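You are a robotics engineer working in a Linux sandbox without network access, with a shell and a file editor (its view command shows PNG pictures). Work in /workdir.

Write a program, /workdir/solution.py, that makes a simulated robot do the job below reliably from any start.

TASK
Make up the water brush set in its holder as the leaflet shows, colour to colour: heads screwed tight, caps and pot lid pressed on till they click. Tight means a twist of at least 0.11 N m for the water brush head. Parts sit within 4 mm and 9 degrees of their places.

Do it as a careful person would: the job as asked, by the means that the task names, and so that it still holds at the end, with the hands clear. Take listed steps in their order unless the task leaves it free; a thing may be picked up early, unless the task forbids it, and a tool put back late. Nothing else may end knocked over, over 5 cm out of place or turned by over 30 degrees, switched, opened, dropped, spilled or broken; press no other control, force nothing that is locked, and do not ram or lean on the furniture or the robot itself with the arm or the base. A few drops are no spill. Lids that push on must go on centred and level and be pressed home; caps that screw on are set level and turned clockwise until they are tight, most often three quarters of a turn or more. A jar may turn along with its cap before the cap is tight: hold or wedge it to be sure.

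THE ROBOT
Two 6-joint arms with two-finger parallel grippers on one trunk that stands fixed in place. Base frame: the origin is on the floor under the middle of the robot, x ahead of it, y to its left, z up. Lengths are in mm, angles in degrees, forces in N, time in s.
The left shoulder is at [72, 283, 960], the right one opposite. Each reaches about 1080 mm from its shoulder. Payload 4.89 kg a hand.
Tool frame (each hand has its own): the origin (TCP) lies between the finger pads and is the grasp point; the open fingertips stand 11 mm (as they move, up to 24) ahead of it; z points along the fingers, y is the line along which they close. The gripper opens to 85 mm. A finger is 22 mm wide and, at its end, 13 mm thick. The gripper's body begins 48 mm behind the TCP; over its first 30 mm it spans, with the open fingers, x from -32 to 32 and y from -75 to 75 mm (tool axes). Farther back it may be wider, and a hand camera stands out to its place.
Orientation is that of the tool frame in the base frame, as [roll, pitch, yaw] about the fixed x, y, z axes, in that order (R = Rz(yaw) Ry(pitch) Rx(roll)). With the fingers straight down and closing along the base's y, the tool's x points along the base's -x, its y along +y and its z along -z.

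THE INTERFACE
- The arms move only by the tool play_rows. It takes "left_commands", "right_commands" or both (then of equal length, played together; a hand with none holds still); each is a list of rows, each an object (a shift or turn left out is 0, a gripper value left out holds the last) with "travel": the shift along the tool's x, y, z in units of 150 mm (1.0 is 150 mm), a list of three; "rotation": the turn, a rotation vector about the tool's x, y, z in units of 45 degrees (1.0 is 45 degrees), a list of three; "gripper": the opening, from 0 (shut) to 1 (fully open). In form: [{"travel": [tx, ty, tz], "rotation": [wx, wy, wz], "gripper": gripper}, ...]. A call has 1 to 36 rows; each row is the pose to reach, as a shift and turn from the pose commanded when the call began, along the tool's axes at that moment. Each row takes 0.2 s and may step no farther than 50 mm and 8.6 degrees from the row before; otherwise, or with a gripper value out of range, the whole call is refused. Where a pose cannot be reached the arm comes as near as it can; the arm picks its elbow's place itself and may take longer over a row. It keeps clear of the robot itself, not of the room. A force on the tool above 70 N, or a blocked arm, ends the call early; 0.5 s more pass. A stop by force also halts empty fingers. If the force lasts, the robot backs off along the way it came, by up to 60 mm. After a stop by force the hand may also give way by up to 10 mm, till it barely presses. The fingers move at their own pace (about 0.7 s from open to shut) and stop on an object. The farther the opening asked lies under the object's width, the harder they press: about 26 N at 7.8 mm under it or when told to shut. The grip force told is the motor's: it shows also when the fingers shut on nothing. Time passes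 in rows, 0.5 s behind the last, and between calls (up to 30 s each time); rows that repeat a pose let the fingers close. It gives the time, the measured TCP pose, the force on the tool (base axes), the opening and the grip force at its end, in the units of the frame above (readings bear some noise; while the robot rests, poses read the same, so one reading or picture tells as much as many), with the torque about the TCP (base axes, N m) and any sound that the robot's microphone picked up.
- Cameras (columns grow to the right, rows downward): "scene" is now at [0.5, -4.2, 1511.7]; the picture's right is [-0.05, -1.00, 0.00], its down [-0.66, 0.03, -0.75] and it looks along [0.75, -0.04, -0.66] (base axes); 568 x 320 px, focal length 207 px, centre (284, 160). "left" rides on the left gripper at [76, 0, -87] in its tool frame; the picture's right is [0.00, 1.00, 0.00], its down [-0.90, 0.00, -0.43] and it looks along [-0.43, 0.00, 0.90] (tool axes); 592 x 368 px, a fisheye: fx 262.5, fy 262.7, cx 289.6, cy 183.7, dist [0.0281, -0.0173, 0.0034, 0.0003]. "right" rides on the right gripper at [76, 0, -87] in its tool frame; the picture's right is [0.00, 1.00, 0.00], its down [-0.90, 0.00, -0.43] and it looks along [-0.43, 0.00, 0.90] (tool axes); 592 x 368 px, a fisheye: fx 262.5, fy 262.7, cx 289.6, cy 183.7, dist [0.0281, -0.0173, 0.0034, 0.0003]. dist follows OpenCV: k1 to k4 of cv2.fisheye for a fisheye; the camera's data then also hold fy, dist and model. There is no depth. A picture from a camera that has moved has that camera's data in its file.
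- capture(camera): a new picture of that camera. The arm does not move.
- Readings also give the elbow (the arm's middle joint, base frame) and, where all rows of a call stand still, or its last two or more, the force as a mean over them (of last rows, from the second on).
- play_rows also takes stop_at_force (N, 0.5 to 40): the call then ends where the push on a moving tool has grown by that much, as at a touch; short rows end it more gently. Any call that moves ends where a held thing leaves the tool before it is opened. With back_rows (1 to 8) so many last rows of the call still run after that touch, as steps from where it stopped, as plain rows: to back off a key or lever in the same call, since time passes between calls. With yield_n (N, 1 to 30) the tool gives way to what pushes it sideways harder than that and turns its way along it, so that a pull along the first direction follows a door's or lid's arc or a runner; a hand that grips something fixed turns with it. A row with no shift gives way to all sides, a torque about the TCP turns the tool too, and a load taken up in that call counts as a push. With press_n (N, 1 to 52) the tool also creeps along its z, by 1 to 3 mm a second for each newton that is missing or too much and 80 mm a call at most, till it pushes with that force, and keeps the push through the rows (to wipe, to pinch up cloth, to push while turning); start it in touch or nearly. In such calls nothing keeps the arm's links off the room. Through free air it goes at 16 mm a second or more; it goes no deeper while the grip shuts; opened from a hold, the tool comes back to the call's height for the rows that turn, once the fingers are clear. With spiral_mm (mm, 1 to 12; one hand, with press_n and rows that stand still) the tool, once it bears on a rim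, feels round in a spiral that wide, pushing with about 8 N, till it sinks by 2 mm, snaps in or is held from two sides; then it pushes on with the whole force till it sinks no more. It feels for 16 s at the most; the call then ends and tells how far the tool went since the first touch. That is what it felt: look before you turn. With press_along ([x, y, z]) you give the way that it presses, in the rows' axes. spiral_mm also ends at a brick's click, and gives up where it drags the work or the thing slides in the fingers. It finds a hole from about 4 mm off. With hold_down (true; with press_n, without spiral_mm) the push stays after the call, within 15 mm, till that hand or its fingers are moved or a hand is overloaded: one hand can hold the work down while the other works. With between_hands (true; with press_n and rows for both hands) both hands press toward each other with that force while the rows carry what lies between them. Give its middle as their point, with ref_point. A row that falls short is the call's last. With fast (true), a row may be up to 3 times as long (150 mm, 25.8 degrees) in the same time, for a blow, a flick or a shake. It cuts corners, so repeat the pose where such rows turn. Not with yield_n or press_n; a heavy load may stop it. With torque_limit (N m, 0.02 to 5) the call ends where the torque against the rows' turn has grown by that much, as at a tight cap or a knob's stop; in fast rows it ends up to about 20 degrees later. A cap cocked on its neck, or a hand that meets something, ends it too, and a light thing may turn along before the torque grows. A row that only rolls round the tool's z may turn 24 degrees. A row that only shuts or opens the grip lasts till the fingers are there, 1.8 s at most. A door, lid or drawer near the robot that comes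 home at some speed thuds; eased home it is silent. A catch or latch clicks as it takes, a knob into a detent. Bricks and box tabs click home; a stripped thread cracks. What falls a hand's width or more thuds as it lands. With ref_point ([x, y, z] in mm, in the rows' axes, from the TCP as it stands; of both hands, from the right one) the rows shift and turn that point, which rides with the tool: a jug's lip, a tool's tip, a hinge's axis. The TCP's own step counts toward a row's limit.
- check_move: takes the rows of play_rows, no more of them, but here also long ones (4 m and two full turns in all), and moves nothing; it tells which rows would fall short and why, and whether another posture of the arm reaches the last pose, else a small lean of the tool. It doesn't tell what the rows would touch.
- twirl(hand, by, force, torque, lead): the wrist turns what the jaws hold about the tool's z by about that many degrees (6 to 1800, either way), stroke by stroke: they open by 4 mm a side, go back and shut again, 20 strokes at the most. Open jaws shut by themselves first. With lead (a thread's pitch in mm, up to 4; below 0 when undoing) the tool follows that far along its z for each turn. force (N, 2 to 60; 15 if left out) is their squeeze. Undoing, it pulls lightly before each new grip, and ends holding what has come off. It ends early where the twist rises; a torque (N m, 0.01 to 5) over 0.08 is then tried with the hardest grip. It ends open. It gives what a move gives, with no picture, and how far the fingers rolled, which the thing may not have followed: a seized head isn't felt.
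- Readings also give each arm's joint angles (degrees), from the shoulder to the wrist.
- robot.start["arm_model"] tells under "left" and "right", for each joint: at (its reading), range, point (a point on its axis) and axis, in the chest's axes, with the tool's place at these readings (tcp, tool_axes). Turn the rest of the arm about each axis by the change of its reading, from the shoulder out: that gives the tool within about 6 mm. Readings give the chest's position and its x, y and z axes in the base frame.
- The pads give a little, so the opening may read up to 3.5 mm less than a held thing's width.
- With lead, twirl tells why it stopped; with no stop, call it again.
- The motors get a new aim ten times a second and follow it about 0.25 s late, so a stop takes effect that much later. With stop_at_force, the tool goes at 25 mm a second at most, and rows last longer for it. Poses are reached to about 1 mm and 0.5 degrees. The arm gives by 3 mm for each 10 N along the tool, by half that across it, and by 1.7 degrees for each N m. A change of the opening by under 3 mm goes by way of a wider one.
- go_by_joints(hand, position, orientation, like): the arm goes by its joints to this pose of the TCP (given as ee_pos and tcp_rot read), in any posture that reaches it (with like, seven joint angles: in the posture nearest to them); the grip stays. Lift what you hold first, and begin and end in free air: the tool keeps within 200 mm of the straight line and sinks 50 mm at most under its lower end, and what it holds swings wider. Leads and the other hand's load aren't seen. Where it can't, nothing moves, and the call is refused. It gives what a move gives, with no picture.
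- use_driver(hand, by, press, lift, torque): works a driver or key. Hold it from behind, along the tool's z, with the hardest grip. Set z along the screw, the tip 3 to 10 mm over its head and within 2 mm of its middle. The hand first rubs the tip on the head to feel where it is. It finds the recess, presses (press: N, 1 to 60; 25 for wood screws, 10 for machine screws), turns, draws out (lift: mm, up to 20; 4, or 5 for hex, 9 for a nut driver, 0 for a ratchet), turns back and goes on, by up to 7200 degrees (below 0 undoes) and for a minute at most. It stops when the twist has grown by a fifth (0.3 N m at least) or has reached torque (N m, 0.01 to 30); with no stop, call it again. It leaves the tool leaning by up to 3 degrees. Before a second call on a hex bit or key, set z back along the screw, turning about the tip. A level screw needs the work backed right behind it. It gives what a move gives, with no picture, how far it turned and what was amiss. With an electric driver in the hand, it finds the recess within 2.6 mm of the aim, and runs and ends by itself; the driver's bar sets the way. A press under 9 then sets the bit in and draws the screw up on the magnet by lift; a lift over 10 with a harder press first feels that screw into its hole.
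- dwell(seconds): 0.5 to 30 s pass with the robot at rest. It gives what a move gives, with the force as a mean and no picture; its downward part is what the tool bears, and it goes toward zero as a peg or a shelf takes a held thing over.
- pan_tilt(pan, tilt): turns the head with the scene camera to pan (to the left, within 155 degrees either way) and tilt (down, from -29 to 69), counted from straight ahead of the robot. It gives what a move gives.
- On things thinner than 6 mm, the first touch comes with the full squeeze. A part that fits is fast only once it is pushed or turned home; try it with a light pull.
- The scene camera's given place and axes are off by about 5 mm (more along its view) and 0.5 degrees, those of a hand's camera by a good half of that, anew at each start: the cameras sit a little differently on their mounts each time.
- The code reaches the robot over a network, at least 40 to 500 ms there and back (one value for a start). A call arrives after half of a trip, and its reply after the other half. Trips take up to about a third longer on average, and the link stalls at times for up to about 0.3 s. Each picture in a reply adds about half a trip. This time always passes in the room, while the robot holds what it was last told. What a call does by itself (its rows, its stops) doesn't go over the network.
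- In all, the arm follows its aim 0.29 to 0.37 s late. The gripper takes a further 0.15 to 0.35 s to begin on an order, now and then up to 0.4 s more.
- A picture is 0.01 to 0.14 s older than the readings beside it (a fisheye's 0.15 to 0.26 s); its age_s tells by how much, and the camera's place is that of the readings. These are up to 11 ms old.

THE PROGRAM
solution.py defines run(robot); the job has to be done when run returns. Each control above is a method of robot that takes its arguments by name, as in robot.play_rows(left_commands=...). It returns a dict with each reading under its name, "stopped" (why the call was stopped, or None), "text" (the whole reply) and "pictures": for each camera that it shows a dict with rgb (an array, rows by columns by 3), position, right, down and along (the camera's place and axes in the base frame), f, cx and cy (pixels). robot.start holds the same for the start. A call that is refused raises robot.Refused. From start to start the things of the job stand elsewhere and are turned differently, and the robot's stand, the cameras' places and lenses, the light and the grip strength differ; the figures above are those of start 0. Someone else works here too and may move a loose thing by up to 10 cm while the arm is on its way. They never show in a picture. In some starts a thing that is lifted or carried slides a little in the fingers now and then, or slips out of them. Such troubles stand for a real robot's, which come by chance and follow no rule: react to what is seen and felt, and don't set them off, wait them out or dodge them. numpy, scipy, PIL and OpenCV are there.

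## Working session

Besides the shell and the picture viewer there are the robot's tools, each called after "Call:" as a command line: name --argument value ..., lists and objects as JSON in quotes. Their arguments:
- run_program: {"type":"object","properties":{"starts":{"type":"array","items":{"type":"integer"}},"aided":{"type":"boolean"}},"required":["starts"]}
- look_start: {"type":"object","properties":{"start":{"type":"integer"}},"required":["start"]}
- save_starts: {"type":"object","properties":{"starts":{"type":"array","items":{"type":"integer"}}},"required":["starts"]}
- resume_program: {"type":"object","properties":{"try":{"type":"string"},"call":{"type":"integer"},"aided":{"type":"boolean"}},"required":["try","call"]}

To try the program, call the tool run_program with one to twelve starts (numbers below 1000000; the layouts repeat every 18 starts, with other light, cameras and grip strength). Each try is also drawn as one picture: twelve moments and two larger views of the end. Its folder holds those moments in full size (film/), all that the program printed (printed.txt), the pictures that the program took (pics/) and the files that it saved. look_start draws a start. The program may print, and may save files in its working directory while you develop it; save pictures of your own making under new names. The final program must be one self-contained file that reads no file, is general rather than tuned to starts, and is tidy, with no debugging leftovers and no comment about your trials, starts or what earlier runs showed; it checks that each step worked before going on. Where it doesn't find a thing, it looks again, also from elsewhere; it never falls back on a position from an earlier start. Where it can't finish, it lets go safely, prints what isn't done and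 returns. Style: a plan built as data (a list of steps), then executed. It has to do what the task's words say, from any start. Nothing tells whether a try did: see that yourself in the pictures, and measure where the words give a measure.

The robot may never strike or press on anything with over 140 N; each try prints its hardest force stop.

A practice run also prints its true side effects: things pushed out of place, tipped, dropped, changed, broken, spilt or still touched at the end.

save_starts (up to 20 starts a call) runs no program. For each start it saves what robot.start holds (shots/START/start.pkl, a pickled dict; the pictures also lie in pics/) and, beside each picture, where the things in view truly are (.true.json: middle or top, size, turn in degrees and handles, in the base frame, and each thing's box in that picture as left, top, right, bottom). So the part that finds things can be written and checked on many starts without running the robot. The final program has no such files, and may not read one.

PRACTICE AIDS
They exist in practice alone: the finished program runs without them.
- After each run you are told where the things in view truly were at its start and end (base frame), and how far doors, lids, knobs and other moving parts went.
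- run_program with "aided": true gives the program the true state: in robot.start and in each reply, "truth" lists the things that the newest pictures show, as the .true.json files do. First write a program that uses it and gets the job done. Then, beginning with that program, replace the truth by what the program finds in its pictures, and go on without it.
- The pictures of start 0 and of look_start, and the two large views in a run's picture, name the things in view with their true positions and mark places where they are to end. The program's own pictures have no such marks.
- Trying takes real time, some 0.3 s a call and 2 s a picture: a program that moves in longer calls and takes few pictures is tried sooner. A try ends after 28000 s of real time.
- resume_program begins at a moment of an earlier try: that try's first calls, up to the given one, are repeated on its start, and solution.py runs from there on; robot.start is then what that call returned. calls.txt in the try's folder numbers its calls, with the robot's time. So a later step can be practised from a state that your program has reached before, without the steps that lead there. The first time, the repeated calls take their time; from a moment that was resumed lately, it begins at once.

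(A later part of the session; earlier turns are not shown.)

```bash
cd /workdir && cat src/a_core.py src/b_shapes.py
```

```text
"""Makes up the water brush set: barrels, heads, caps, pot and lid, in the leaflet's order.

Lengths are in mm, angles in degrees, forces in N and torques in N m. A pose is a 4 x 4 matrix.
A part's own z runs from its foot to its top.
"""
from dataclasses import dataclass
from functools import cached_property, lru_cache
from itertools import product

import cv2
import numpy as np
from scipy import ndimage
from scipy.spatial.distance import cdist
from scipy.spatial.transform import Rotation


class Setback(Exception):
    """A step did not work; it may work after a fresh look."""


# ---------------------------------------------------------------- geometry

X, Y, Z = np.eye(3)
DOWN = np.diag([-1.0, 1.0, -1.0])


def vec(*values):
    return np.array(values, float)


def unit(v):
    return v / np.maximum(np.linalg.norm(v, axis=-1, keepdims=True), 1e-9)


def turn(axis_angle):
    return cv2.Rodrigues(np.radians(axis_angle))[0]


def turn_of(rotation):
    return Rotation.from_matrix(rotation).as_rotvec(degrees=True)


def pose(position=(0, 0, 0), rotation=np.eye(3)):
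    matrix = np.eye(4)
    matrix[:3, :3], matrix[:3, 3] = rotation, position
    return matrix


def inverse(p):
    return pose(-p[:3, :3].T @ p[:3, 3], p[:3, :3].T)


def carry(p, points):
    """The points of a frame at pose p, in the outer frame."""
    return np.asarray(points, float) @ p[:3, :3].T + p[:3, 3]


def shifted(p, offset):
    return pose(p[:3, 3] + offset, p[:3, :3])


def swung(p, centre, angle):
    """Pose p turned about the vertical through centre."""
    rotation = turn(angle * Z)
    return pose(centre - rotation @ centre, rotation) @ p


def spun(p, angle):
    """Pose p turned about its own z."""
    return p @ pose(rotation=turn(angle * Z))


def bearing(v):
    return np.degrees(np.arctan2(v[1], v[0]))


def tilt(p):
    """How far a pose's z is from pointing straight up."""
    return np.degrees(np.arccos(np.clip(p[2, 2], -1, 1)))


def toward(heading):
    return vec(np.cos(np.radians(heading)), np.sin(np.radians(heading)), 0)


def attitude(heading, lean, camera_up=False):
    """Fingers down, then leant to point towards heading; they close on a level line."""
    return turn(heading * Z) @ turn(-lean * Y) @ DOWN @ turn(180.0 * camera_up * Z)


def lean_and_twist(rotation):
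    axis = np.cross(-Z, rotation[:, 2])
    lean = unit(axis) * np.degrees(np.arctan2(np.linalg.norm(axis), -rotation[2, 2]))
    return lean, bearing((turn(-lean) @ rotation @ DOWN)[:, 0])


def box_corners(low, high):
    return np.array(list(product(*zip(low, high))), float)


# ---------------------------------------------------------------- the hands

FULL_GAP = 85.0
PAD_HALF_WIDTH = 11.0
PALM_BOX = ((-19, -38, -98), (19, 38, -60))
BODY_BOXES = [((-32, -38, -98), (32, 38, -48)), ((-38, -38, -200), (38, 38, -98)),
              ((-56, -19, -121), (-30, 19, -80)), ((38, -13, -124), (97, 13, -80)),
              ((-62, -62, -305), (62, 62, -200))]


def fingertip(gap):
    """How far the fingertips stand ahead of the TCP at this opening."""
    return np.sqrt(57.15 ** 2 - (gap / 2 - 6) ** 2) - 33


def finger_boxes(gap):
    """Both fingers as boxes (low corner, high corner) in the tool frame."""
    half, tip = gap / 2, fingertip(gap)
    finger = [((-11, half, tip - 38), (11, half + 7, tip)),
              ((-10, half + 7, tip - 38), (10, half + 13, tip - 6)),
              ((-10, half + 13, tip - 38), (10, half + 19, tip - 17)),
              ((-10, half + 19, tip - 38), (10, half + 25, tip - 28)),
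              ((-13, half, tip - 56), (13, half + 16, tip - 36)),
              ((-11, half + 16, tip - 56), (11, half + 33, tip - 38)),
              ((-19, min(half, 8), -80), (19, half + 14, tip - 56)),
              ((-13, 60, -92), (13, 76, -34))]
    return finger + [((low[0], -high[1], low[2]), (high[0], -low[1], high[2])) for low, high in finger]


@lru_cache(None)
def hand_skin(gap):
    """Points all over the hand's surface, closer together near the fingertips."""
    points = []
    for low, high in finger_boxes(gap) + BODY_BOXES:
        pitch = 4.0 if high[2] > -33 else 9.0 if high[2] > -150 else 30.0
        grid = np.array(list(product(*(np.linspace(a, b, int((b - a) / pitch) + 2)
                                       for a, b in zip(low, high)))))
        points.append(grid[(np.isclose(grid, low) | np.isclose(grid, high)).any(1)])
    return np.vstack(points)


def pinch(point, heading, lean, width, camera_up=False):
    """The tool pose that puts the lowest edge of the pads on either side of point."""
    corner = attitude(heading, lean) @ vec(PAD_HALF_WIDTH, 0, fingertip(width))
    return pose(point - corner, attitude(heading, lean, camera_up))


class Arm:
    """One arm: its readings, its reach and its moves."""

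    MAX_ROWS, ROW_TURN = 36, 7.5
    MAX_ROLL, ELBOW_SPARE, WRIST_SPARE = 168.0, 8.0, 25.0

    def __init__(self, robot, name):
        self.robot, self.name, self.reply = robot, name, robot.start
        self.sounds = ""
        model = robot.start["arm_model"][name]
        chest = vec(*robot.start["chest position"])
        point, axis = np.array(model["point"]) + chest, np.array(model["axis"])
        tcp, across = model["tcp"] + chest, axis[1]
        wrist = point[5] + (tcp - point[5]) @ axis[5] * axis[5]
        self.root = vec(*point[0, :2], point[1, 2])
        self.sideways = (wrist - point[0]) @ across
        self.hand_length = np.linalg.norm(tcp - wrist)
        self.wrist_length = np.linalg.norm(wrist - point[5])
        self.span = sum(np.linalg.norm(np.cross(point[b] - point[a], across))
                        for a, b in ((1, 3), (3, 4)))
        self.rest = pose(self.root + vec(500, 0, 40), DOWN)

    def reading(self, what):
        return self.reply[f"{self.name}_{what}"]

    @property
    def pose(self):
        rotation = Rotation.from_euler("xyz", self.reading("tcp_rot"), degrees=True)
        return pose(self.reading("ee_pos"), rotation.as_matrix())

    @property
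    def gap(self):
        return self.reading("finger_gap")

    def posture(self, p):
        """The arm's bearing, its spare reach, its wrist's bend and its roll at tool pose p."""
        wrist = p[:3, 3] - self.hand_length * p[:3, 2] - self.root
        angle = bearing(wrist) - np.degrees(np.arcsin(self.sideways / np.hypot(*wrist[:2])))
        link = np.cross(p[:3, 2], toward(angle + 90))
        bend = np.degrees(np.arcsin(min(np.linalg.norm(link), 1)))
        link = unit(link)
        joint = wrist - self.wrist_length * link
        spare = self.span - np.hypot(joint @ toward(angle), joint[2])
        roll = np.degrees(np.arctan2(np.cross(p[:3, 0], link) @ p[:3, 2], -link @ p[:3, 0]))
        return angle, spare, bend, roll

    def reaches(self, *poses):
        return all(spare > self.ELBOW_SPARE and bend > self.WRIST_SPARE and abs(roll) < self.MAX_ROLL
                   for _, spare, bend, roll in map(self.posture, poses))

    def within_reach(self, p, spare=ELBOW_SPARE / 2):
        """Pose p, drawn in towards the shoulder as far as needed."""
        for _ in range(200):
            if self.posture(p)[1] > spare:
                break
            p = shifted(p, -2 * toward(bearing(p[:3, 3] - self.root)))
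        return p

    def line(self, start, goal, step):
        """Poses from start to goal, rolling the way that the wrist's range allows."""
        (lean0, twist0), (lean1, twist1) = lean_and_twist(start[:3, :3]), lean_and_twist(goal[:3, :3])
        before, after = self.posture(start), self.posture(goal)
        wanted = after[0] - before[0] - after[3] + before[3]
        twist = wanted + (twist1 - twist0 - wanted + 180) % 360 - 180
        travel = goal[:3, 3] - start[:3, 3]
        swing = np.linalg.norm(lean1 - lean0) + abs(twist)
        count = int(max(np.linalg.norm(travel) / step, swing / self.ROW_TURN)) + 1
        paces = np.ones(count) if count < 3 else np.r_[0.5, np.ones(count - 1), 0.5]
        return [pose(start[:3, 3] + t * travel,
                     turn(lean0 + t * (lean1 - lean0)) @ turn((twist0 + t * twist) * Z) @ DOWN)
                for t in np.cumsum(paces) / paces.sum()]

    def note(self, reply):
        """Keeps a reply's readings. Tells whether the call ended at a limit that was set for it."""
        self.reply = reply
        self.sounds += f" {reply.get('heard', '')}"
        if reply["stopped"] and "asked" not in reply["stopped"]:
            raise Setback(f"the {self.name} arm {reply['stopped']}")
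        return bool(reply["stopped"])

    def play(self, poses, gap=None, **limits):
        """Runs through the poses. Tells whether one of the limits ended the move."""
        for first in range(0, len(poses), self.MAX_ROWS):
            here = inverse(self.pose)
            rows = [{"travel": (step[:3, 3] / 150).tolist(), "rotation": (turn_of(step[:3, :3]) / 45).tolist()}
                    for step in (here @ p for p in poses[first:first + self.MAX_ROWS])]
            if gap is not None:
                rows[0]["gripper"] = gap / FULL_GAP
            if self.note(self.robot.play_rows(**{f"{self.name}_commands": rows}, **limits)):
                return True
        return False

    def move(self, goal, step=40.0, settle=0):
        self.play(self.line(self.pose, goal, step) + [goal] * settle)

    def rise(self, height, settle=0):
        self.move(self.within_reach(shifted(self.pose, height * Z)), 15.0, settle)

    def trim(self, goal, point, tolerance=0.3):
        """Repeats a small move until this point of the tool frame is where goal puts it."""
        for _ in range(4):
            miss = carry(self.pose, point) - carry(goal, point)
            if np.linalg.norm(miss * (1, 1, 0.6)) < tolerance:
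                return
            self.move(goal, step=10.0)

    def feel(self, goal, force, step):
        """Moves towards goal until something pushes back. Tells whether something did."""
        return self.play(self.line(self.pose, goal, step), stop_at_force=force)

    def grip(self, gap):
        self.note(self.robot.play_rows(**{f"{self.name}_commands": [{"gripper": min(gap / FULL_GAP, 1.0)}] * 2}))

    def wait(self):
        self.note(self.robot.dwell(seconds=0.5))


# ---------------------------------------------------------------- the things of the set

COLOURS = ("blue", "green", "red")

# Mixes of red, green and blue in which a surface stands out from all that may lie behind it.
CONTRAST = {"blue": vec(-0.5, -0.5, 1), "green": vec(-1, 1.3, -0.3), "red": vec(0.8, -1.3, 0.5),
            "yellow": vec(0.3, 0.7, -1), "white": vec(-1, -1, 2.3), "dark": vec(-0.5, -0.5, -0.5)}
SPOKES = np.array([toward(heading)[:2] for heading in range(5, 360, 10)])


def solid(profile, core=(0, 0), centre=(0, 0)):
    """Points on a convex body: circles (height, radius) drawn out round a core rectangle."""
    return np.vstack([np.c_[radius * SPOKES + np.sign(SPOKES) * core + centre, np.full(len(SPOKES), height)]
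                      for height, radius in profile])


@dataclass(frozen=True, eq=False)
class Kind:
    """The shape of a part: a body in the part's colour and, on some, a pale tip or a wide open end."""
    name: str
    width: float
    depth: float
    body: np.ndarray
    tip: np.ndarray = None
    open_end: float = None

    @property
    def solids(self):
        return [self.body] if self.tip is None else [self.body, self.tip]

    @cached_property
    def skin(self):
        """Points all along the surface."""
        rings = np.vstack(self.solids).reshape(-1, len(SPOKES), 3)[:, ::3]
        return np.vstack([np.linspace(a, b, int((b - a)[0, 2] / 4) + 2).reshape(-1, 3)
                          for a, b in zip(rings, rings[1:])])

    @property
    def body_length(self):
        return self.body[:, 2].max()

    @property
    def length(self):
        return self.solids[-1][:, 2].max()


BARREL = Kind("barrel", 17.0, 12.0, solid([(0, 1.5), (3, 4), (74, 4), (78, 1.5)], core=(2, 4.5)),
              solid([(78, 4.5), (86, 4.5)]))
HEAD = Kind("head", 15.3, 15.3, solid([(0, 7.6), (15, 7.6)]), solid([(15, 5.5), (47, 3)]))
CAP = Kind("cap", 15.3, 15.3, solid([(0, 7.65), (35, 7.65), (39, 6.6), (41, 4.5)]))
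POT = Kind("pot", 44.0, 44.0, solid([(0, 22), (42, 22)]), open_end=42)
LID = Kind("lid", 50.6, 50.6, solid([(0, 25.5), (10, 25.5), (11, 24.5)]), open_end=0)
POT_MOUTH = solid([(42, 19.1)])
UPRIGHT, LEANING, LYING, INVERTED = 12.0, 50.0, 115.0, 165.0  # the tilts that part one way to rest from the next

# The holder's frame lies in its top, in the middle socket; x points away from the labels.
HOLDER_HEIGHT, SOCKET_DEPTH = 36.0, 28.0
SOCKETS = [vec(0, y, -SOCKET_DEPTH) for y in (45, 0, -45)]
RECESS = vec(-2.1, -109.7, -14)
LABELS = [solid([(0, 0)], core=(8, 15), centre=(-24.5, socket[1])) for socket in SOCKETS]
HOLES = [solid([(0, 0)], core=(6.6, 9.2), centre=socket[:2]) for socket in SOCKETS] + \
        [solid([(0, 22.8)], centre=RECESS[:2])]
RECESS_MIDDLE = box_corners(RECESS - (12, 12, 0), RECESS + (12, 12, 0))
HOLDER_SOLIDS = [box_corners((-38.5, -148, -36), (30, 72, 0)), box_corners((-16, -171, -36), (8, 95, -27))]
LEAFLET_FOOT, LEAFLET_SLOPE = 38.0, 0.36

BOARD_TOP = 8.0
BOARD = box_corners((-40, -62.5, 0), (40, 62.5, BOARD_TOP))
PEGS = [solid([(15, 3)], centre=at) for at in product((-22.5, 22.5), (-44, 0, 44))]


def on_edge(kind, where):
    """Whether this is the pose of a barrel that lies on its narrow side."""
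    return kind is BARREL and tilt(where) > UPRIGHT and abs(where[2, 1]) > abs(where[2, 0])


@dataclass(eq=False)
class Part:
    kind: Kind
    colour: str
    pose: np.ndarray = None
    placed: bool = False
    fast: bool = False
    missed_at: np.ndarray = None

    def __str__(self):
        return f"{self.colour} {self.kind.name}"

    @property
    def middle(self):
        return carry(self.pose, self.kind.body_length / 2 * Z)

    def patches(self, where):
        """What marks the part out in a picture when it has this pose, as (convex body, contrast) pairs."""
        if self.kind is POT and tilt(where) < 2 * UPRIGHT:
            return [(POT_MOUTH, "dark")]
        sunk = SOCKET_DEPTH if self.kind is BARREL and self.placed else 0
        return [(np.maximum(self.kind.body, (-np.inf, -np.inf, sunk)), self.colour)]

    @property
    def solids(self):
        return [carry(self.pose, points) for points in self.kind.solids]
```

```bash
cd /workdir && cat src/e_bench.py
```

```text
# ---------------------------------------------------------------- free space

CLUTTER_HEIGHT, FAR_END = 28.0, box_corners((-300, 400, 0), (100, 690, 85))
HOVER, FLYING_HEIGHT, HOME, TABLE_RIM = 60.0, 55.0, 3.0, 18.0


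class Room:
    """The free space over the table: a height map of the things on it, with the leaflet behind."""

    LOW, SIZE = vec(-450, -600, -HOLDER_HEIGHT), (600, 1300)

    def __init__(self, holder, bodies, leaflet, blocked):
        self.origin, self.leaflet, self.blocked = holder.pose[:3, 3] + self.LOW, leaflet - self.LOW[0], blocked
        heights = np.zeros(self.SIZE, np.uint8)
        for body in sorted((body - self.origin for body in bodies), key=lambda body: body[:, 2].max()):
            hull = cv2.convexHull(np.int32(body[:, 1::-1] + 0.5))
            cv2.fillConvexPoly(heights, hull, int(np.clip(body[:, 2].max() + 0.5, 1, 255)))
        self.levels = [(top, cv2.distanceTransform(np.uint8(heights < top), cv2.DIST_L2, 5))
                       for top in np.unique(heights)[1:]]

    def clearance(self, points):
        """The least distance of these points from anything; room below them counts threefold."""
        x, y, z = (points - self.origin).T
        cells = np.ravel_multi_index((np.int32(x + 0.5), np.int32(y + 0.5)), self.SIZE, mode="clip")
        squares = min((distance.take(cells) ** 2 + 9 * np.maximum(z - top, 0) ** 2).min()
                      for top, distance in self.levels)
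        return min(np.sqrt(squares) - 0.5, (self.leaflet + LEAFLET_SLOPE * z - x).min())

    def bars(self, tool):
        """Whether the hand has met something on its way to a pose much like this one."""
        return any(np.linalg.norm((tool - other)[:3, 3]) < 4 and np.abs(tool - other)[:3, :3].max() < 0.1
                   for other in self.blocked)

    def flies(self, points):
        """Whether these points are well above the table and all that is on it."""
        return points[:, 2].min() > self.origin[2] + FLYING_HEIGHT and self.clearance(points - 8 * Z) > 6


# ---------------------------------------------------------------- the bench

# Where the hands look from: (place, heading, lean). The survey's places count from the holder.
LOOKOUTS = [("right", (700, -20, 1000), 0, 20), ("left", (700, 170, 1000), 0, 20),
            ("right", (700, -210, 1000), 0, 20), ("left", (620, 20, 1050), 0, 12),
            ("right", (800, 0, 1020), 15, 30)]
SURVEY = [("right", (-130, -200, 130), 0, 5), ("right", (-90, -190, 130), -80, 0),
          ("right", (-60, -80, 90), 50, 42), ("right", (-70, -50, 110), 85, 0), ("right", (-90, -20, 110), 0, 8),
          ("left", (-130, 290, 130), 0, 5), ("left", (-90, 200, 130), 80, 0), ("left", (-60, 10, 90), -50, 42),
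          ("left", (-70, 0, 110), -85, 0), ("left", (-130, 130, 130), 0, 5), ("left", (-60, -20, 100), 20, 12)]
SURVEY_SHIFTS = [vec(0, 0, 0), vec(-45, 55, 10), vec(-25, -55, 25)]


@dataclass
class Load:
    """A part in a hand: its pose in the tool frame, and the tool pose at which it was taken."""
    arm: Arm
    part: Part
    hold: np.ndarray
    source: np.ndarray

    @property
    def foot(self):
        return carry(self.arm.pose, self.hold[:3, 3])


class Bench:
    """The robot at its table, and what it knows of the things there."""

    def __init__(self, robot):
        self.robot = robot
        self.arms = {name: Arm(robot, name) for name in ("right", "left")}
        self.cameras = {arm: Camera() for arm in self.arms.values()}
        self.parts = [Part(kind, colour) for kind in (BARREL, CAP, HEAD) for colour in COLOURS]
        self.parts += [Part(LID, "yellow"), Part(POT, "white")]
        self.holder = self.seen = self.load = self.working = None
        self.fixtures, self.blocked, self.plan = [], [], []
        self.table_area, self.calibrated = None, False

    def part(self, kind, colour=None):
        return next(part for part in self.parts if part.kind is kind and colour in (None, part.colour))

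    @property
    def table(self):
        return self.holder.pose[2, 3] - HOLDER_HEIGHT

    def room(self, *without):
        """The free space, were these parts not there. No part stands behind the leaflet's foot."""
        bodies = [carry(self.holder.pose, body) for body in HOLDER_SOLIDS + [FAR_END]] + self.fixtures
        bodies += [body for part in self.parts if part.pose is not None and part not in without
                   for body in part.solids]
        depths = [part.middle[0] - self.holder.pose[0, 3] + 25 for part in without if part.pose is not None]
        return Room(self.holder, bodies, max(depths + [LEAFLET_FOOT]), self.blocked)

    def look(self, arm):
        reply = self.robot.capture(camera=arm.name)
        record(self, arm, reply)  #DEV
        return View(self.cameras[arm], reply["pictures"][arm.name], arm.pose, arm.gap)

    def travel(self, arm, goal, gap=None, settle=0):
        """Takes the hand, with its load, from one pose in free air to another, no higher than needed."""
        if self.working is not arm:
            self.park()
            self.working = arm
        room, points = self.room(), hand_skin(round(max(arm.gap, gap or 0)))
        if self.load:
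            points = np.vstack([points, carry(self.load.hold, self.load.part.kind.skin)])
        step, start = 25.0 if self.load else 40.0, arm.pose
        for level in min(start[2, 3], goal[2, 3]) + np.arange(0, 260, 12):
            over = [arm.within_reach(shifted(p, max(level - p[2, 3], 0) * Z)) for p in (start, goal)]
            if all(room.flies(carry(arm.within_reach(p), points)) for p in arm.line(*over, 15.0)):
                path = arm.line(start, over[0], step) + arm.line(*over, step) + arm.line(over[1], goal, step)
                sabotage(self, arm, path)  #DEV
                arm.play([arm.within_reach(p) for p in path] + [goal] * settle, gap)
                return
        raise Setback(f"no free way for the {arm.name} arm")

    def park(self):
        if self.working:
            self.travel(self.working, self.working.rest)
            self.working = None

    def find_holder(self):
        for arm in self.arms.values():
            arm.move(arm.rest)
        for name, place, heading, lean in LOOKOUTS:
            arm = self.arms[name]
            arm.move(arm.within_reach(pose(place, attitude(heading, lean)), 25), settle=3)
            self.holder = spot_holder(self.look(arm))
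            if self.holder:
                self.working = arm
                return
            arm.move(arm.rest)
        raise Setback("the holder is nowhere to be seen")

    def look_round(self, shift):
        room, views = self.room(), []
        for name, offset, heading, lean in SURVEY:
            arm = self.arms[name]
            goal = arm.within_reach(pose(self.holder.pose[:3, 3] + offset + shift, attitude(heading, lean)), 25)
            while not room.flies(carry(goal, hand_skin(FULL_GAP))):
                goal = arm.within_reach(shifted(goal, vec(-5, 0, 10)), 25)
            self.travel(arm, goal, FULL_GAP, settle=3)
            views.append(self.look(arm))
        return views

    def survey(self):
        """Finds all parts, looking again from elsewhere if one is missing."""
        for shift in SURVEY_SHIFTS:
            self.seen = None
            views = self.look_round(shift)
            self.calibrated = self.calibrated or (calibrate(self.holder, views) or 0) > 0.6
            if self.calibrated:
                self.seen = Survey(self.holder, views)
                self.chart_parts()
                self.chart_fixtures()
                if all(part.pose is not None for part in self.parts):
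                    return
        if not self.calibrated:
            raise Setback("the holder's place is unclear")

    def chart_parts(self):
        """A part that has been handled is looked for on its seat first, unless another one covers it."""
        covered = [part for step in self.plan if step.part.placed for part in step.stack]
        handled = [step for step in self.plan if step.begun and step.part not in covered]
        for step in handled:
            step.part.pose = on_seat(step.part, step.seat(self), self.seen.views)
        seated = covered + [step.part for step in handled if step.part.pose is not None]
        for part in seated:
            self.seen.take_out(part)
        for part in self.parts:
            if part not in seated:
                part.placed = False
                found = self.seen.locate(part)
                part.pose = part.pose if found is None else found
                log('found', part, None if found is None else part.middle, round(self.seen.score, 2), off(part))  #DEV
        for step in handled:
            step.review(self)

    def chart_fixtures(self):
        """Notes what else is on the table. A part may overhang the table's edge, but its middle cannot."""
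        seen, parts = self.seen, [part for part in self.parts if part.pose is not None]
        board = [] if seen.board is None else [carry(seen.board, body) for body in [BOARD] + PEGS]
        blocks = [carry(self.holder.pose, body) for body in HOLDER_SOLIDS] + board
        strangers = seen.strangers(blocks + [body for part in parts for body in part.solids])
        self.fixtures = board + [np.c_[points[:, :2], np.full(len(points), self.table + CLUTTER_HEIGHT)]
                                 for points in strangers]
        if self.table_area is None:
            borne = carry(inverse(self.holder.pose), np.vstack(blocks + [part.middle for part in parts]))
            self.table_area = borne.min(0)[:2] + TABLE_RIM, borne.max(0)[:2] - TABLE_RIM


def on_seat(part, seat, views):
    """The pose of a part that stands on its seat or not quite down on it, or None."""
    kind, best = part.kind, (0.28, None)
    patches = Part(kind, part.colour, placed=True).patches(seat)
    views = nearest_views(views, seat[:3, 3] + kind.body_length * Z)
    for height in (0, 4, 8) if views else ():
        where, match = fit(patches, shifted(seat, height * Z), views, (0.7, 0.7, 3, 0.7, 0.7, 0.01))
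        if match and kind is not POT:
            inside = solid([(kind.body_length - depth, kind.depth / 2 - 3) for depth in (3, 6, 9)])
            match *= min(consensus(views, [part.colour], carry(where, inside)).mean() / 0.4, 1)
        log('   on_seat', part, height, where[:3, 3] - seat[:3, 3], where[:2, 2] * 57.3, match)  #DEV
        if match and where[2, 3] > seat[2, 3] - 3.5:
            best = max(best, (match, where), key=lambda rival: rival[0])
    return best[1]
```

```bash
cd /workdir && cat src/f_handle.py
```

```text
# ---------------------------------------------------------------- ways to hold a part

@dataclass(frozen=True)
class Handling:
    """How a kind of part is held and set in place. Heights count from its foot or from its seat."""
    lean: float     # of the hand that holds it upright
    height: float   # of the pads' lowest edge then
    behind: float   # how far that edge is behind the part's axis
    lying: float    # where along a lying part it is held to be raised
    slack: float    # how much wider than the part the fingers open
    mouth: float    # the height at which it can first meet something
    landing: float  # the height that it gets below once it has found its way


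HANDLING = {BARREL: Handling(45, 52, 11, 66, 10, 28, 3), HEAD: Handling(25, 2.5, 4, 11, 10, 7.5, 6),
            CAP: Handling(25, 11, 14, 26, 10, 31, 3.5), POT: Handling(15, 24, 8, 36, 12, 14, 3),
            LID: Handling(12, 2, 9, 6, 11, 8, 4)}
RAISING_LEAN, MOST_LEAN, TIPPING_ROLL = 45.0, 62.0, 42.0
HEADINGS = sorted(range(-170, 181, 10), key=abs)
AMPLE, ENOUGH, SCANT, NEARBY = 9.0, 2.5, 0.5, 35.0
SKEWS = (20, -20, 90, 40, -40)
TACTICS = [(0, ENOUGH), *product(SKEWS, [2 * ENOUGH]), (0, SCANT), *product(SKEWS, [SCANT])]
IN_FINGERS = (2, 0.3, 2, 0.01, 3, 0.01)
SMALL_SLIDE, LARGE_SLIDE = 1.5, 9.0  # in pixels


def standing_grasp(kind, foot, heading):
    how = HANDLING[kind]
    return pinch(foot + how.height * Z - how.behind * toward(heading), heading, how.lean, kind.width)


def lying_grasp(kind, where, distance, heading, lean, behind=0.0, camera_up=False):
    """The pads reach down past the part's axis, but not as far as its lowest point."""
    point = carry(where, distance * Z)
    point[2] = max(point[2] - (1.0 if on_edge(kind, where) else 6.5), carry(where, kind.body)[:, 2].min() + 1.3)
    return pinch(point - behind * toward(heading), heading, lean, kind.width, camera_up)


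def fetching_grasps(kind, where):
    """Tool poses from which the part can go straight to its seat."""
    how = HANDLING[kind]
    if on_edge(kind, where):
        return []
    if tilt(where) > UPRIGHT:
        lean = min(tilt(where) / 2, RAISING_LEAN)
        return [lying_grasp(kind, where, how.lying, bearing(-where[:, 2]), lean, camera_up=True)]
    headings = bearing(where[:, 0]) + vec(0, 180) if kind is BARREL else HEADINGS
    return [standing_grasp(kind, carry(where, how.height * Z) - how.height * Z, heading) for heading in headings]


def shifting_grasps(kind, where, skew):
    """Tool poses from which the part can be set down elsewhere.

    A lying part may be askew to the pads. One that is upside down is taken so that it can be laid on its side."""
    if UPRIGHT < tilt(where) < LYING:
        spots = [kind.length / 2] if skew == 90 else kind.body_length * vec(0.5, 0.35, 0.65, 0.2, 0.8, 0, 1)
        slants = ((0, 11), (15, 9), (30, 4), (0, 17), (45, 0))
        return [lying_grasp(kind, where, spot, bearing(way * where[:, 2]) + skew, lean, behind, camera_up)
                for spot, (lean, behind), camera_up, way in product(spots, slants, (False, True), (1, -1))]
    if skew:
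        return []
    if tilt(where) > UPRIGHT:
        headings = HEADINGS if tilt(where) > INVERTED else [bearing(-where[:, 2])]
        return [lying_grasp(kind, where, kind.body_length / 2, heading, RAISING_LEAN, camera_up=camera_up)
                for camera_up, heading in product((True, False), headings)]
    point = carry(where, HANDLING[kind].height * Z)
    return fetching_grasps(kind, where) + [
        pinch(point - behind * toward(heading), heading, lean, kind.width)
        for (lean, behind), heading in product(((0, 11), (0, 17), (15, 15.5)), HEADINGS) if kind is not BARREL]


def opening(kind, skew=0):
    """The gap with which the fingers come down round a part that is this much askew to the pads."""
    cos, sin, _ = np.abs(toward(skew))
    span = min(kind.length * sin + kind.width * cos, (kind.width + 2 * PAD_HALF_WIDTH * sin) / (cos + 1e-9))
    return round(span + HANDLING[kind].slack)


def hold_of(tool, where):
    """A part's pose in the tool frame, once the fingers have turned it square and centred it between them."""
    hold = inverse(tool) @ where
    if abs(hold[1, 2]) > 0.9:
        return hold
    axis, pinched = unit(hold[:3, 2] * (1, 0, 1)), -hold[:3, 3] @ hold[:3, 2]
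    return pose(carry(hold, pinched * Z) * (1, 0, 1) - pinched * axis, np.c_[np.cross(Y, axis), Y, axis])


def seating_grasps(kind, seat, hold):
    """Tool poses that put a part, held like this, on its seat."""
    return [spun(seat, heading) @ inverse(hold) for heading in ((0, 180) if kind is BARREL else HEADINGS)]


def lift_off(kind):
    """How far the hand rises from a part that stands in its place."""
    return kind.length - HANDLING[kind].height + 15


def margin(arm, room, tool, gap, rise=HOVER):
    """The room round the open hand at this pose, if the arm can come straight down to it."""
    if (gap > FULL_GAP or 180 - tilt(tool) > MOST_LEAN or room.bars(tool)
            or not arm.reaches(tool, shifted(tool, rise * Z))):
        return -np.inf
    return min(np.floor(2 * room.clearance(carry(tool, hand_skin(gap)))) / 2, AMPLE)


def roomiest(arm, room, tools, gap, rise=HOVER):
    """The first of these poses with the greatest margin, as (margin, pose)."""
    best = (-np.inf, None)
    for tool in tools:
        best = max(best, (margin(arm, room, tool, gap, rise), tool), key=lambda rival: rival[0])
        if best[0] == AMPLE:
            break
    return best


# ---------------------------------------------------------------- taking and leaving parts

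def nearest_arms(bench, point):
    return sorted(bench.arms.values(), key=lambda arm: np.linalg.norm(point - arm.root))


def grip_part(bench, arm, part, grasp):
    """Comes down from above onto a grasp and shuts the fingers on the part."""
    if arm.feel(grasp, force=6, step=5):
        bench.blocked.append(grasp)
        log('blocked at', (arm.pose - grasp)[:3, 3], arm.reading('wrist_force'), arm.reading('moment'))  #DEV
        raise Setback(f"something is in the way of the {part}")
    arm.trim(grasp, fingertip(part.kind.width) * Z, tolerance=0.6)
    bench.load = Load(arm, part, hold_of(arm.pose, part.pose), arm.pose)
    arm.grip(0)
    log('gripped', part, arm.name, arm.gap, arm.reading('gripper_force'))  #DEV
    check_load(bench)


def check_load(bench):
    load = bench.load
    if load.arm.gap < load.part.kind.depth - 4:
        bench.load = None
        raise Setback(f"the {load.part} is not in the fingers")


def has_slid(bench):
    """Looks whether the load has slid in the fingers; if so, notes how it is held now."""
    load, view = bench.load, bench.look(bench.load.arm)
    expected, ends = view.tool @ load.hold, [0 * Z, load.part.kind.body_length * Z]
    where, match = fit(load.part.patches(expected), expected, [view], IN_FINGERS, view.tool[:3, :3],
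                       reaches=(14, 9, 6, 4, 3, 2, 2))
    slide = np.abs(view.project(carry(where, ends)) - view.project(carry(expected, ends))).max()
    log('in hand 1', held_off(bench), 'slide', slide, 'match', match, 'foot', where[:3, 3] - expected[:3, 3])  #DEV
    if (match or 0) < 0.35:
        if load.part.kind is HEAD:  # the fingers may hide most of its collar
            return False
        raise Setback(f"the {load.part} is not as it was taken")
    if slide > SMALL_SLIDE:
        load.hold = hold_of(view.tool, where)
    if slide > LARGE_SLIDE:
        raise Setback(f"the {load.part} has slid far in the fingers")
    return slide > SMALL_SLIDE


def pick_up(bench, arm, part, grasp, gap):
    """Makes sure from close by where the part is, takes it and lifts it.

    If it was missed here before and a survey has since found it here again, the survey is right."""
    bench.travel(arm, shifted(grasp, HOVER * Z), gap, settle=3)
    where, match = fit(part.patches(part.pose), part.pose, [bench.look(arm)], SLIDING)
    log('hover', part, arm.name, 'match', match, 'moved', where[:3, 3] - part.pose[:3, 3], 'before', off(part), 'after', off(part, where))  #DEV
    if match is None or match > 0.4:
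        grasp, part.pose = where @ inverse(part.pose) @ grasp, where
    elif part.missed_at is None or np.linalg.norm(part.middle - part.missed_at) > 4:
        part.missed_at, part.pose = part.middle, None
        raise Setback(f"the {part} is not seen where it was")
    grip_part(bench, arm, part, grasp)
    part.pose = None
    arm.rise(HOVER)


def put_down(bench, tool):
    """Sets the load down at this tool pose and lets go of it. Fingers that are aslant slide out from under it."""
    arm, part, hold = bench.load.arm, bench.load.part, bench.load.hold
    bench.travel(arm, shifted(tool, HOVER * Z))
    arm.feel(shifted(tool, 12 * Z), force=4, step=5) or arm.feel(shifted(tool, -3 * Z), force=3, step=2)
    part.pose, bench.load = arm.pose @ hold, None
    log('put down', part, 'height', (arm.pose - tool)[2, 3])  #DEV
    if abs(tool[2, 1]) > 0.3:
        arm.grip(arm.gap + 4)
        arm.move(shifted(arm.pose, 1.5 * Z - 16 * unit(tool[2, 1] * tool[:3, 1] * (1, 1, 0))), step=3)
    else:
        arm.grip(max(opening(part.kind), arm.gap + 9))
    arm.rise(HOVER)
    if part.pose[2, 3] > (tool @ hold)[2, 3] + 4:
        raise Setback(f"the {part} came down on something")
    part.pose = resting(part.kind, part.pose, bench.seen.support_under(part.middle))


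def plan_seating(bench, step, arm, hold):
    kind = step.part.kind
    return roomiest(arm, bench.room(step.part, *step.stack), seating_grasps(kind, step.seat(bench), hold),
                    opening(kind), max(lift_off(kind), HANDLING[kind].mouth + 15))


def plan_fetch(bench, step):
    """The best way to take the part straight to its seat, as (margin, arm, grasp)."""
    part, room, best = step.part, bench.room(step.part), (-np.inf, None, None)
    for arm in nearest_arms(bench, part.middle):
        spare, grasp = roomiest(arm, room, fetching_grasps(part.kind, part.pose), opening(part.kind))
        if spare > best[0] and plan_seating(bench, step, arm, hold_of(grasp, part.pose))[0] >= ENOUGH:
            best = (spare, arm, grasp)
    return best


def free_spots(bench, part, room):
    """Poses on open table for a part, standing if it nearly does so now, else lying; the nearest come first."""
    kind, stands = part.kind, tilt(part.pose) < LEANING and part.kind is not BARREL
    spots = [carry(bench.holder.pose, (x, y, 0))
             for x, y in product(*(np.arange(low, high, 15) for low, high in zip(*bench.table_area)))]
    for spot in sorted(spots, key=lambda spot: np.linalg.norm(spot - part.middle)):
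        for heading in range(-120, 121, 15):
            where = resting(kind, along(Z if stands else -toward(heading), spot, kind), bench.table)
            where = swung(where, spot, heading * stands)
            if room.clearance(carry(where, kind.skin)) > AMPLE:
                yield where


def distance_between(part, where, other):
    """How far the part, at this pose, is from another one."""
    return cdist(carry(where, part.kind.skin), carry(other.pose, other.kind.skin)).min()


def plan_shift(bench, step, skew, least, wanted):
    """A way to move a step's part to where it can be fetched from and is not in the way of the wanted part.

    Gives the arm, the grasp and the tool pose at the new spot. A barrel on edge is rolled till it will fall flat."""
    part, kind, room, gap = step.part, step.part.kind, bench.room(step.part), opening(step.part.kind, skew)
    takes = [(*roomiest(arm, room, shifting_grasps(kind, part.pose, skew), gap), arm)
             for arm in nearest_arms(bench, part.middle)]
    takes = sorted((take for take in takes if take[0] >= least), key=lambda take: -take[0])
    spots = list(free_spots(bench, part, room)) if takes else []
    if not spots:
        return None
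    usual = hold_of(fetching_grasps(kind, spots[0])[0], spots[0])
    seaters = [arm for arm in bench.arms.values() if plan_seating(bench, step, arm, usual)[0] >= ENOUGH]
    rolls = (TIPPING_ROLL, -TIPPING_ROLL) if on_edge(kind, part.pose) else (0,)
    for needed, (spare, grasp, arm), where, roll in product((AMPLE, 2 * ENOUGH), takes, spots, rolls):
        hold = hold_of(grasp, part.pose)
        tool = min((shifted(spun(where, spin + roll), 2.5 * bool(roll) * Z) @ inverse(hold) for spin in (0, 180)),
                   key=lambda p: round(p[2, 2], 1))
        if (margin(arm, room, tool, gap) >= needed
                and any(roomiest(seater, room, fetching_grasps(kind, where), opening(kind))[0] >= needed
                        for seater in seaters)
                and (part is wanted or distance_between(part, where, wanted) > NEARBY)):
            log('shift', part, arm.name, 'skew', skew, 'margin', spare, needed, 'from', part.middle, 'to', carry(where, kind.body_length / 2 * Z), round(bearing(-where[:, 2])))  #DEV
            return arm, grasp, tool
    return None


def make_way(bench, wanted, spare):
    """Moves the wanted part to a better spot or, if it is hemmed in, a loose part next to it.

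    Only grasps with more than the spare margin count. Tells whether it moved something."""
    loose = {step: distance_between(step.part, step.part.pose, wanted) for step in bench.plan
             if not step.part.placed and step.part.pose is not None}
    near = sorted((step for step in loose if loose[step] < NEARBY), key=loose.get)
    for (skew, least), step in product(TACTICS, near):
        shift = least > spare and (step.part is wanted or not skew) and plan_shift(bench, step, skew, least, wanted)
        if shift:
            arm, grasp, tool = shift
            tipping = on_edge(step.part.kind, step.part.pose)
            pick_up(bench, arm, step.part, grasp, opening(step.part.kind, skew))
            put_down(bench, tool)
            if tipping:
                bench.survey()
            return True
    return False


def plan_drag(bench, part):
    """The shortest straight way along the table to where the fingers get round a lying part.

    Gives the arm, the pose in which its shut fingers bear on the part, and the shift."""
    kind, room, skin = part.kind, bench.room(part), carry(part.pose, part.kind.skin)
    top, least = vec(*part.middle[:2], skin[:, 2].max()), min(room.clearance(skin), ENOUGH) - SCANT
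    tools = [pinch(top - behind * toward(heading), heading, lean, 0)
             for (lean, behind), heading in product(((0, 11), (0, 17), (20, 0)), HEADINGS)]
    ways, (low, high) = [toward(heading) for heading in range(0, 360, 5)], bench.table_area
    for length in range(5, 250, 5):
        ways = [way for way in ways if room.clearance(skin + length * way) >= least]
        for way, arm in product(ways if length % 20 == 0 else (), nearest_arms(bench, top)):
            where = shifted(part.pose, length * way)
            middle = carry(inverse(bench.holder.pose), top + length * way)[:2]
            spare, _ = roomiest(arm, room, shifting_grasps(kind, where, 0)[:8], opening(kind))
            for tool in tools if spare >= 2 * ENOUGH and (low < middle).all() and (middle < high).all() else ():
                if all(margin(arm, room, shifted(tool, far * way), 0) > SCANT for far in range(0, length + 1, 10)):
                    return arm, tool, length * way
    return None


def drag_clear(bench, part):
    """Presses on a part that lies too near to something to be gripped, and draws it into the open."""
    lying = LEANING < tilt(part.pose) < LYING and part.middle[2] < bench.table + part.kind.width / 2 + HOME
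    drag = lying and plan_drag(bench, part)
    if drag:
        arm, tool, shift = drag
        bench.travel(arm, shifted(tool, HOVER * Z), 0, settle=3)
        arm.move(shifted(tool, 12 * Z), step=10)
        arm.feel(shifted(tool, -3 * Z), force=3, step=2)
        log('drag', part, shift, arm.name, round(bearing(-tool[:, 0])), round(180 - tilt(tool)), 'touch at', (arm.pose - tool)[2, 3])  #DEV
        arm.play(arm.line(arm.pose, shifted(arm.pose, shift), 5), press_n=5)
        log('dragged', (arm.pose - tool)[:3, 3], arm.reading('wrist_force'))  #DEV
        arm.rise(HOVER)
```

```bash
cd /workdir && cat src/g_steps.py
```

```text
# ---------------------------------------------------------------- the actions

POKES = [vec(0, 0, 0)] + [radius * toward(heading) for radius, apart in ((0.7, 60), (1.3, 40), (2.0, 40))
                          for heading in range(0, 360, apart)]
TIGHT, THREAD_LEAD, MOST_TURNS = 0.11, 1.5, 6
TWIST_SURETY = ((1, 0.05), (3, 0.03), (8, 0.01))  # the fewer the readings, the more their mean must be over
HOME_FORCE = 30.0
PATIENCE = 8


def fetch(bench, step):
    """Takes the part into a hand in such a way that it can go on its seat."""
    if step.part.placed:
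        return
    for shifts_left in (4, 3, 2, 1, 0):
        if step.part.pose is None:
            raise Setback(f"the {step.part} is nowhere to be seen")
        spare, arm, grasp = plan_fetch(bench, step)
        log('fetch', step.part, spare, arm and arm.name, None if grasp is None else round(bearing(grasp[:, 2])))  #DEV
        if spare >= ENOUGH or not (shifts_left and make_way(bench, step.part, spare)):
            break
    if spare < SCANT:
        drag_clear(bench, step.part)
        raise Setback(f"there was no way to take the {step.part}")
    pick_up(bench, arm, step.part, grasp, opening(step.part.kind))


def carry_over_seat(bench, step):
    """Brings the held part over its seat. Gives the tool pose that puts it on the seat."""
    arm, part = bench.load.arm, step.part
    spare, tool = plan_seating(bench, step, arm, bench.load.hold)
    if spare < SCANT:
        raise Setback(f"there is no room to set the {part} in place")
    bench.travel(arm, shifted(tool, (HANDLING[part.kind].mouth + 15) * Z), settle=3)
    log('above seat, margin', spare, 'heading', round(bearing(tool[:, 2])), 'lean', round(180 - tilt(tool), 1))  #DEV
    check_load(bench)
    if abs(arm.gap - part.kind.width) > 2.5:
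        raise Setback(f"the {part} is askew in the fingers")
    return tool


def set_in_place(bench, step):
    """Lowers the part onto its seat, feeling round for the way in if it meets a rim."""
    if step.part.placed:
        return
    load, how, seat = bench.load, HANDLING[step.part.kind], step.seat(bench)
    arm, tool = load.arm, carry_over_seat(bench, step)
    if step.setbacks < PATIENCE // 2 and has_slid(bench):
        tool = carry_over_seat(bench, step)
    arm.sounds = ""
    for poke in POKES:
        over, under = shifted(tool, poke + (how.mouth + 3) * Z), shifted(tool, poke - 4.5 * Z)
        arm.move(over, step=8)
        arm.trim(over, load.hold[:3, 3])
        arm.feel(under, force=3, step=1.2)
        if how.landing < load.foot[2] - seat[2, 3] < how.mouth - 6:
            log('   rubs at', load.foot - seat[:3, 3])  #DEV
            arm.feel(under, force=8, step=1.2)
        height = load.foot[2] - seat[2, 3]
        log('   poke', poke[:2], 'foot', load.foot - seat[:3, 3], arm.sounds.split())  #DEV
        if height < -HOME:
            break
        if height < how.landing:
            step.part.pose, step.part.placed = arm.pose @ load.hold, True
            return
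    raise Setback(f"the {step.part} does not find its seat")


def press_home(bench, step):
    """Pushes the part down until it clicks or will go no farther."""
    part = step.part
    if part.fast:
        return
    if not bench.load:
        room, tools = bench.room(part, *step.stack), fetching_grasps(part.kind, part.pose)
        spare, grasp, arm = max(((*roomiest(arm, room, tools, opening(part.kind), lift_off(part.kind)), arm)
                                 for arm in bench.arms.values()), key=lambda take: take[0])
        if spare < SCANT:
            raise Setback(f"there is no room to press the {part}")
        bench.travel(arm, shifted(grasp, lift_off(part.kind) * Z), opening(part.kind))
        grip_part(bench, arm, part, grasp)
        arm.sounds = ""
    arm = bench.load.arm
    for _ in range(24):
        clicked = "snap" in arm.sounds
        arm.play([shifted(arm.pose, -1.5 * Z)] * 2)
        log('   press', bench.load.foot - step.seat(bench)[:3, 3], arm.reading('wrist_force'), arm.sounds.split())  #DEV
        if clicked or arm.reading("wrist_force")[2] > HOME_FORCE:
            print(f"The {part} {'has clicked' if 'snap' in arm.sounds else 'goes no farther'}.")
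            part.fast = True
            return
    raise Setback(f"the {part} does not click")


def let_go(bench, step):
    """Opens the hand, rises and looks whether the part stands on its seat."""
    if bench.load:
        arm, part, bench.load = bench.load.arm, step.part, None
        arm.grip(opening(part.kind))
        arm.rise(lift_off(part.kind), settle=3)
        where = on_seat(part, step.seat(bench), [bench.look(arm)])
        log('let go', part, off(part), None if where is None else off(part, where), 'seat', off(part, step.seat(bench)))  #DEV
        if where is None:
            raise Setback(f"the {part} is not on its seat")
        part.pose = where


def plan_stroke(bench, step):
    """The arm that can turn the part farthest at one go, and the headings of that stroke, clockwise."""
    part, room = step.part, bench.room(step.part, *step.stack)
    best = (None, [])
    for arm in nearest_arms(bench, part.middle):
        stroke = []
        for heading in range(110, -111, -5):
            grasp = standing_grasp(part.kind, step.seat(bench)[:3, 3], heading)
            free = margin(arm, room, grasp, opening(part.kind), lift_off(part.kind) + 5) >= 2 * ENOUGH
            stroke = stroke + [heading] if free else []
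            best = max(best, (arm, stroke), key=lambda rival: len(rival[1]))
    arm, stroke = best
    if len(stroke) < 6:
        raise Setback(f"there is no room to turn the {part}")
    surplus = max(len(stroke) - 19, 0) // 2
    return arm, stroke[surplus:len(stroke) - surplus]


def twist(arm, axis):
    """The torque about a vertical axis that resists a clockwise turn."""
    torques = []
    for _ in range(6):
        arm.wait()
        lever = (arm.pose[:3, 3] - axis) / 1000
        torques.append(arm.reading("moment")[2] + np.cross(lever, arm.reading("mean force"))[2])
    log('      torques', np.array(torques) * 100, 'force', arm.reading('mean force'), 'moment', arm.reading('moment'))  #DEV
    return np.mean(torques)


def screw_tight(bench, step):
    """Turns the head clockwise, stroke by stroke, until it resists with the twist that is asked."""
    part, seat = step.part, step.seat(bench)[:3, 3]
    if part.fast:
        return
    arm, stroke = plan_stroke(bench, step)
    log('stroke', arm.name, stroke[0], stroke[-1])  #DEV
    height, turned = float(np.clip(part.pose[2, 3] - seat[2], 0, 4.5)), 0
    way_back = [*np.linspace(stroke[-1], stroke[0], int(len(stroke) / 1.5) + 2)[1:], stroke[0]]

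    def grasp(heading):
        sunk = THREAD_LEAD * (turned + stroke[0] - heading) / 360
        return standing_grasp(part.kind, seat + (max(height - sunk, 0) + 0.7) * Z, heading)

    bench.travel(arm, shifted(grasp(stroke[0]), lift_off(part.kind) * Z), opening(part.kind))
    grip_part(bench, arm, part, grasp(stroke[0]))
    while turned < 360 * MOST_TURNS:
        arm.play([grasp(heading) for heading in stroke[1:]], torque_limit=0.12)
        heading, twists = bearing(arm.pose[:, 2]), [0] * 8
        while heading > stroke[-1] + 2:
            twists.append(twist(arm, seat))
            log('   twist', f"{twists[-1]:.3f}", 'at', round(heading), 'turned', round(turned + stroke[0] - heading), arm.sounds.split())  #DEV
            for count, surety in TWIST_SURETY:
                if np.mean(twists[-count:]) > TIGHT + surety:
                    print(f"The {part} is tight at {np.mean(twists[-count:]):.2f} N m.")
                    part.fast = True
                    return
            heading -= np.clip(30 * (TIGHT + 0.055 - twists[-1]), 1.5, 4)
            arm.move(grasp(heading))
        turned += stroke[0] - stroke[-1]
        arm.grip(opening(part.kind))
        arm.play([grasp(heading) for heading in way_back])
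        arm.grip(0)
        check_load(bench)
    raise Setback(f"the {part} does not get tight")


def check_home(bench, step):
    part = step.part
    if part.pose[2, 3] - step.seat(bench)[2, 3] > HOME:
        raise Setback(f"the {part} is not right down on its seat")


# ---------------------------------------------------------------- the plan

@dataclass(eq=False)
class Step:
    """A part, its seat and the actions that put it there.

    The seat lies at a height over a place of the holder, on top of the parts in the stack."""
    part: Part
    place: np.ndarray
    height: float
    stack: tuple
    actions: tuple
    begun: bool = False
    setbacks: int = 0

    @property
    def done(self):
        return self.part.placed and (self.part.fast or not self.stack)

    def seat(self, bench):
        seat = bench.holder.pose @ pose(self.place + self.height * Z)
        if self.stack and self.stack[-1].placed:
            base = self.stack[-1]
            seat[:2, 3] = carry(base.pose, base.kind.body_length * Z)[:2]
        return seat

    def review(self, bench):
        """Takes over from the part's pose, as seen afresh, how far the step has got."""
        part = self.part
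        miss = np.full(3, np.inf) if part.pose is None else part.pose[:3, 3] - self.seat(bench)[:3, 3]
        near = np.hypot(*miss[:2]) < 4 and abs(miss[2]) < HANDLING[part.kind].landing
        part.placed = near and tilt(part.pose) < UPRIGHT
        part.fast = part.fast and part.placed and miss[2] < HOME
        log('review', part, miss, part.placed, part.fast)  #DEV


def make_plan(bench):
    """The leaflet's steps. The middle brush comes first, while there is most room round it."""
    stand = (fetch, set_in_place, let_go, check_home)
    screw_on = (fetch, set_in_place, let_go, screw_tight, let_go, check_home)
    press_on = (fetch, set_in_place, press_home, let_go, check_home)
    sockets = sorted(zip(SOCKETS, bench.holder.colours), key=lambda socket: abs(socket[0][1]))
    brushes = [(socket, *(bench.part(kind, colour) for kind in (BARREL, HEAD, CAP))) for socket, colour in sockets]
    pot, lid = bench.part(POT), bench.part(LID)
    return ([Step(barrel, socket, 0, (), stand) for socket, barrel, _, _ in brushes]
            + [Step(head, socket, 78.5, (barrel,), screw_on) for socket, barrel, head, _ in brushes]
            + [Step(cap, socket, 94.5, (barrel, head), press_on) for socket, barrel, head, cap in brushes]
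            + [Step(pot, RECESS, 0, (), stand), Step(lid, RECESS, 34, (pot,), press_on)])


def attempt(action, *arguments):
    """Tells whether an action worked, and reports what went wrong if it did not."""
    try:
        action(*arguments)
    except Exception as trouble:
        print(f"Setback: {trouble}.")
        log_trouble(trouble)  #DEV
        return False
    return True


def put_back(bench):
    bench.load.arm.rise(HOVER / 2)
    put_down(bench, bench.load.source)


def free_hands(bench):
    """Leaves the hands empty and above the work. A loose part goes back to where it was taken."""
    arm, load = bench.working, bench.load
    if load and not load.part.placed and arm.gap > load.part.kind.depth - 4:
        attempt(put_back, bench)
    load, bench.load = bench.load, None
    if load or arm and not bench.room().flies(carry(arm.pose, hand_skin(round(arm.gap)))):
        arm.grip(arm.gap + 9)
        arm.rise(HOVER)


def perform(bench, steps):
    """Goes through the actions of these steps, as far as they work."""
    for step in steps:
        step.begun = True
        if not all(attempt(action, bench, step) for action in step.actions):
            step.setbacks += 1
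            return
        log('DONE', step.part)  #DEV


def carry_out(bench):
    """Works through the plan. A fresh look follows each setback, and a last one the last step."""
    for _ in range(3 * PATIENCE):
        if attempt(free_hands, bench) and attempt(bench.survey):
            to_do = [step for step in bench.plan if not step.done]
            to_do = only(to_do)  #DEV
            if not to_do or to_do[0].setbacks >= PATIENCE:
                return
            perform(bench, to_do)


def run(robot):
    bench = Bench(robot)
    begin(bench)  #DEV
    if attempt(bench.find_holder):
        bench.plan = make_plan(bench)
        carry_out(bench)
        attempt(free_hands, bench)
        attempt(bench.park)
    finish(bench)  #DEV
    undone = [str(step.part) for step in bench.plan if not step.done] if bench.plan else ["the whole set"]
    print(f"Not done: {', '.join(undone)}." if undone else "The water brush set is made up.")
```

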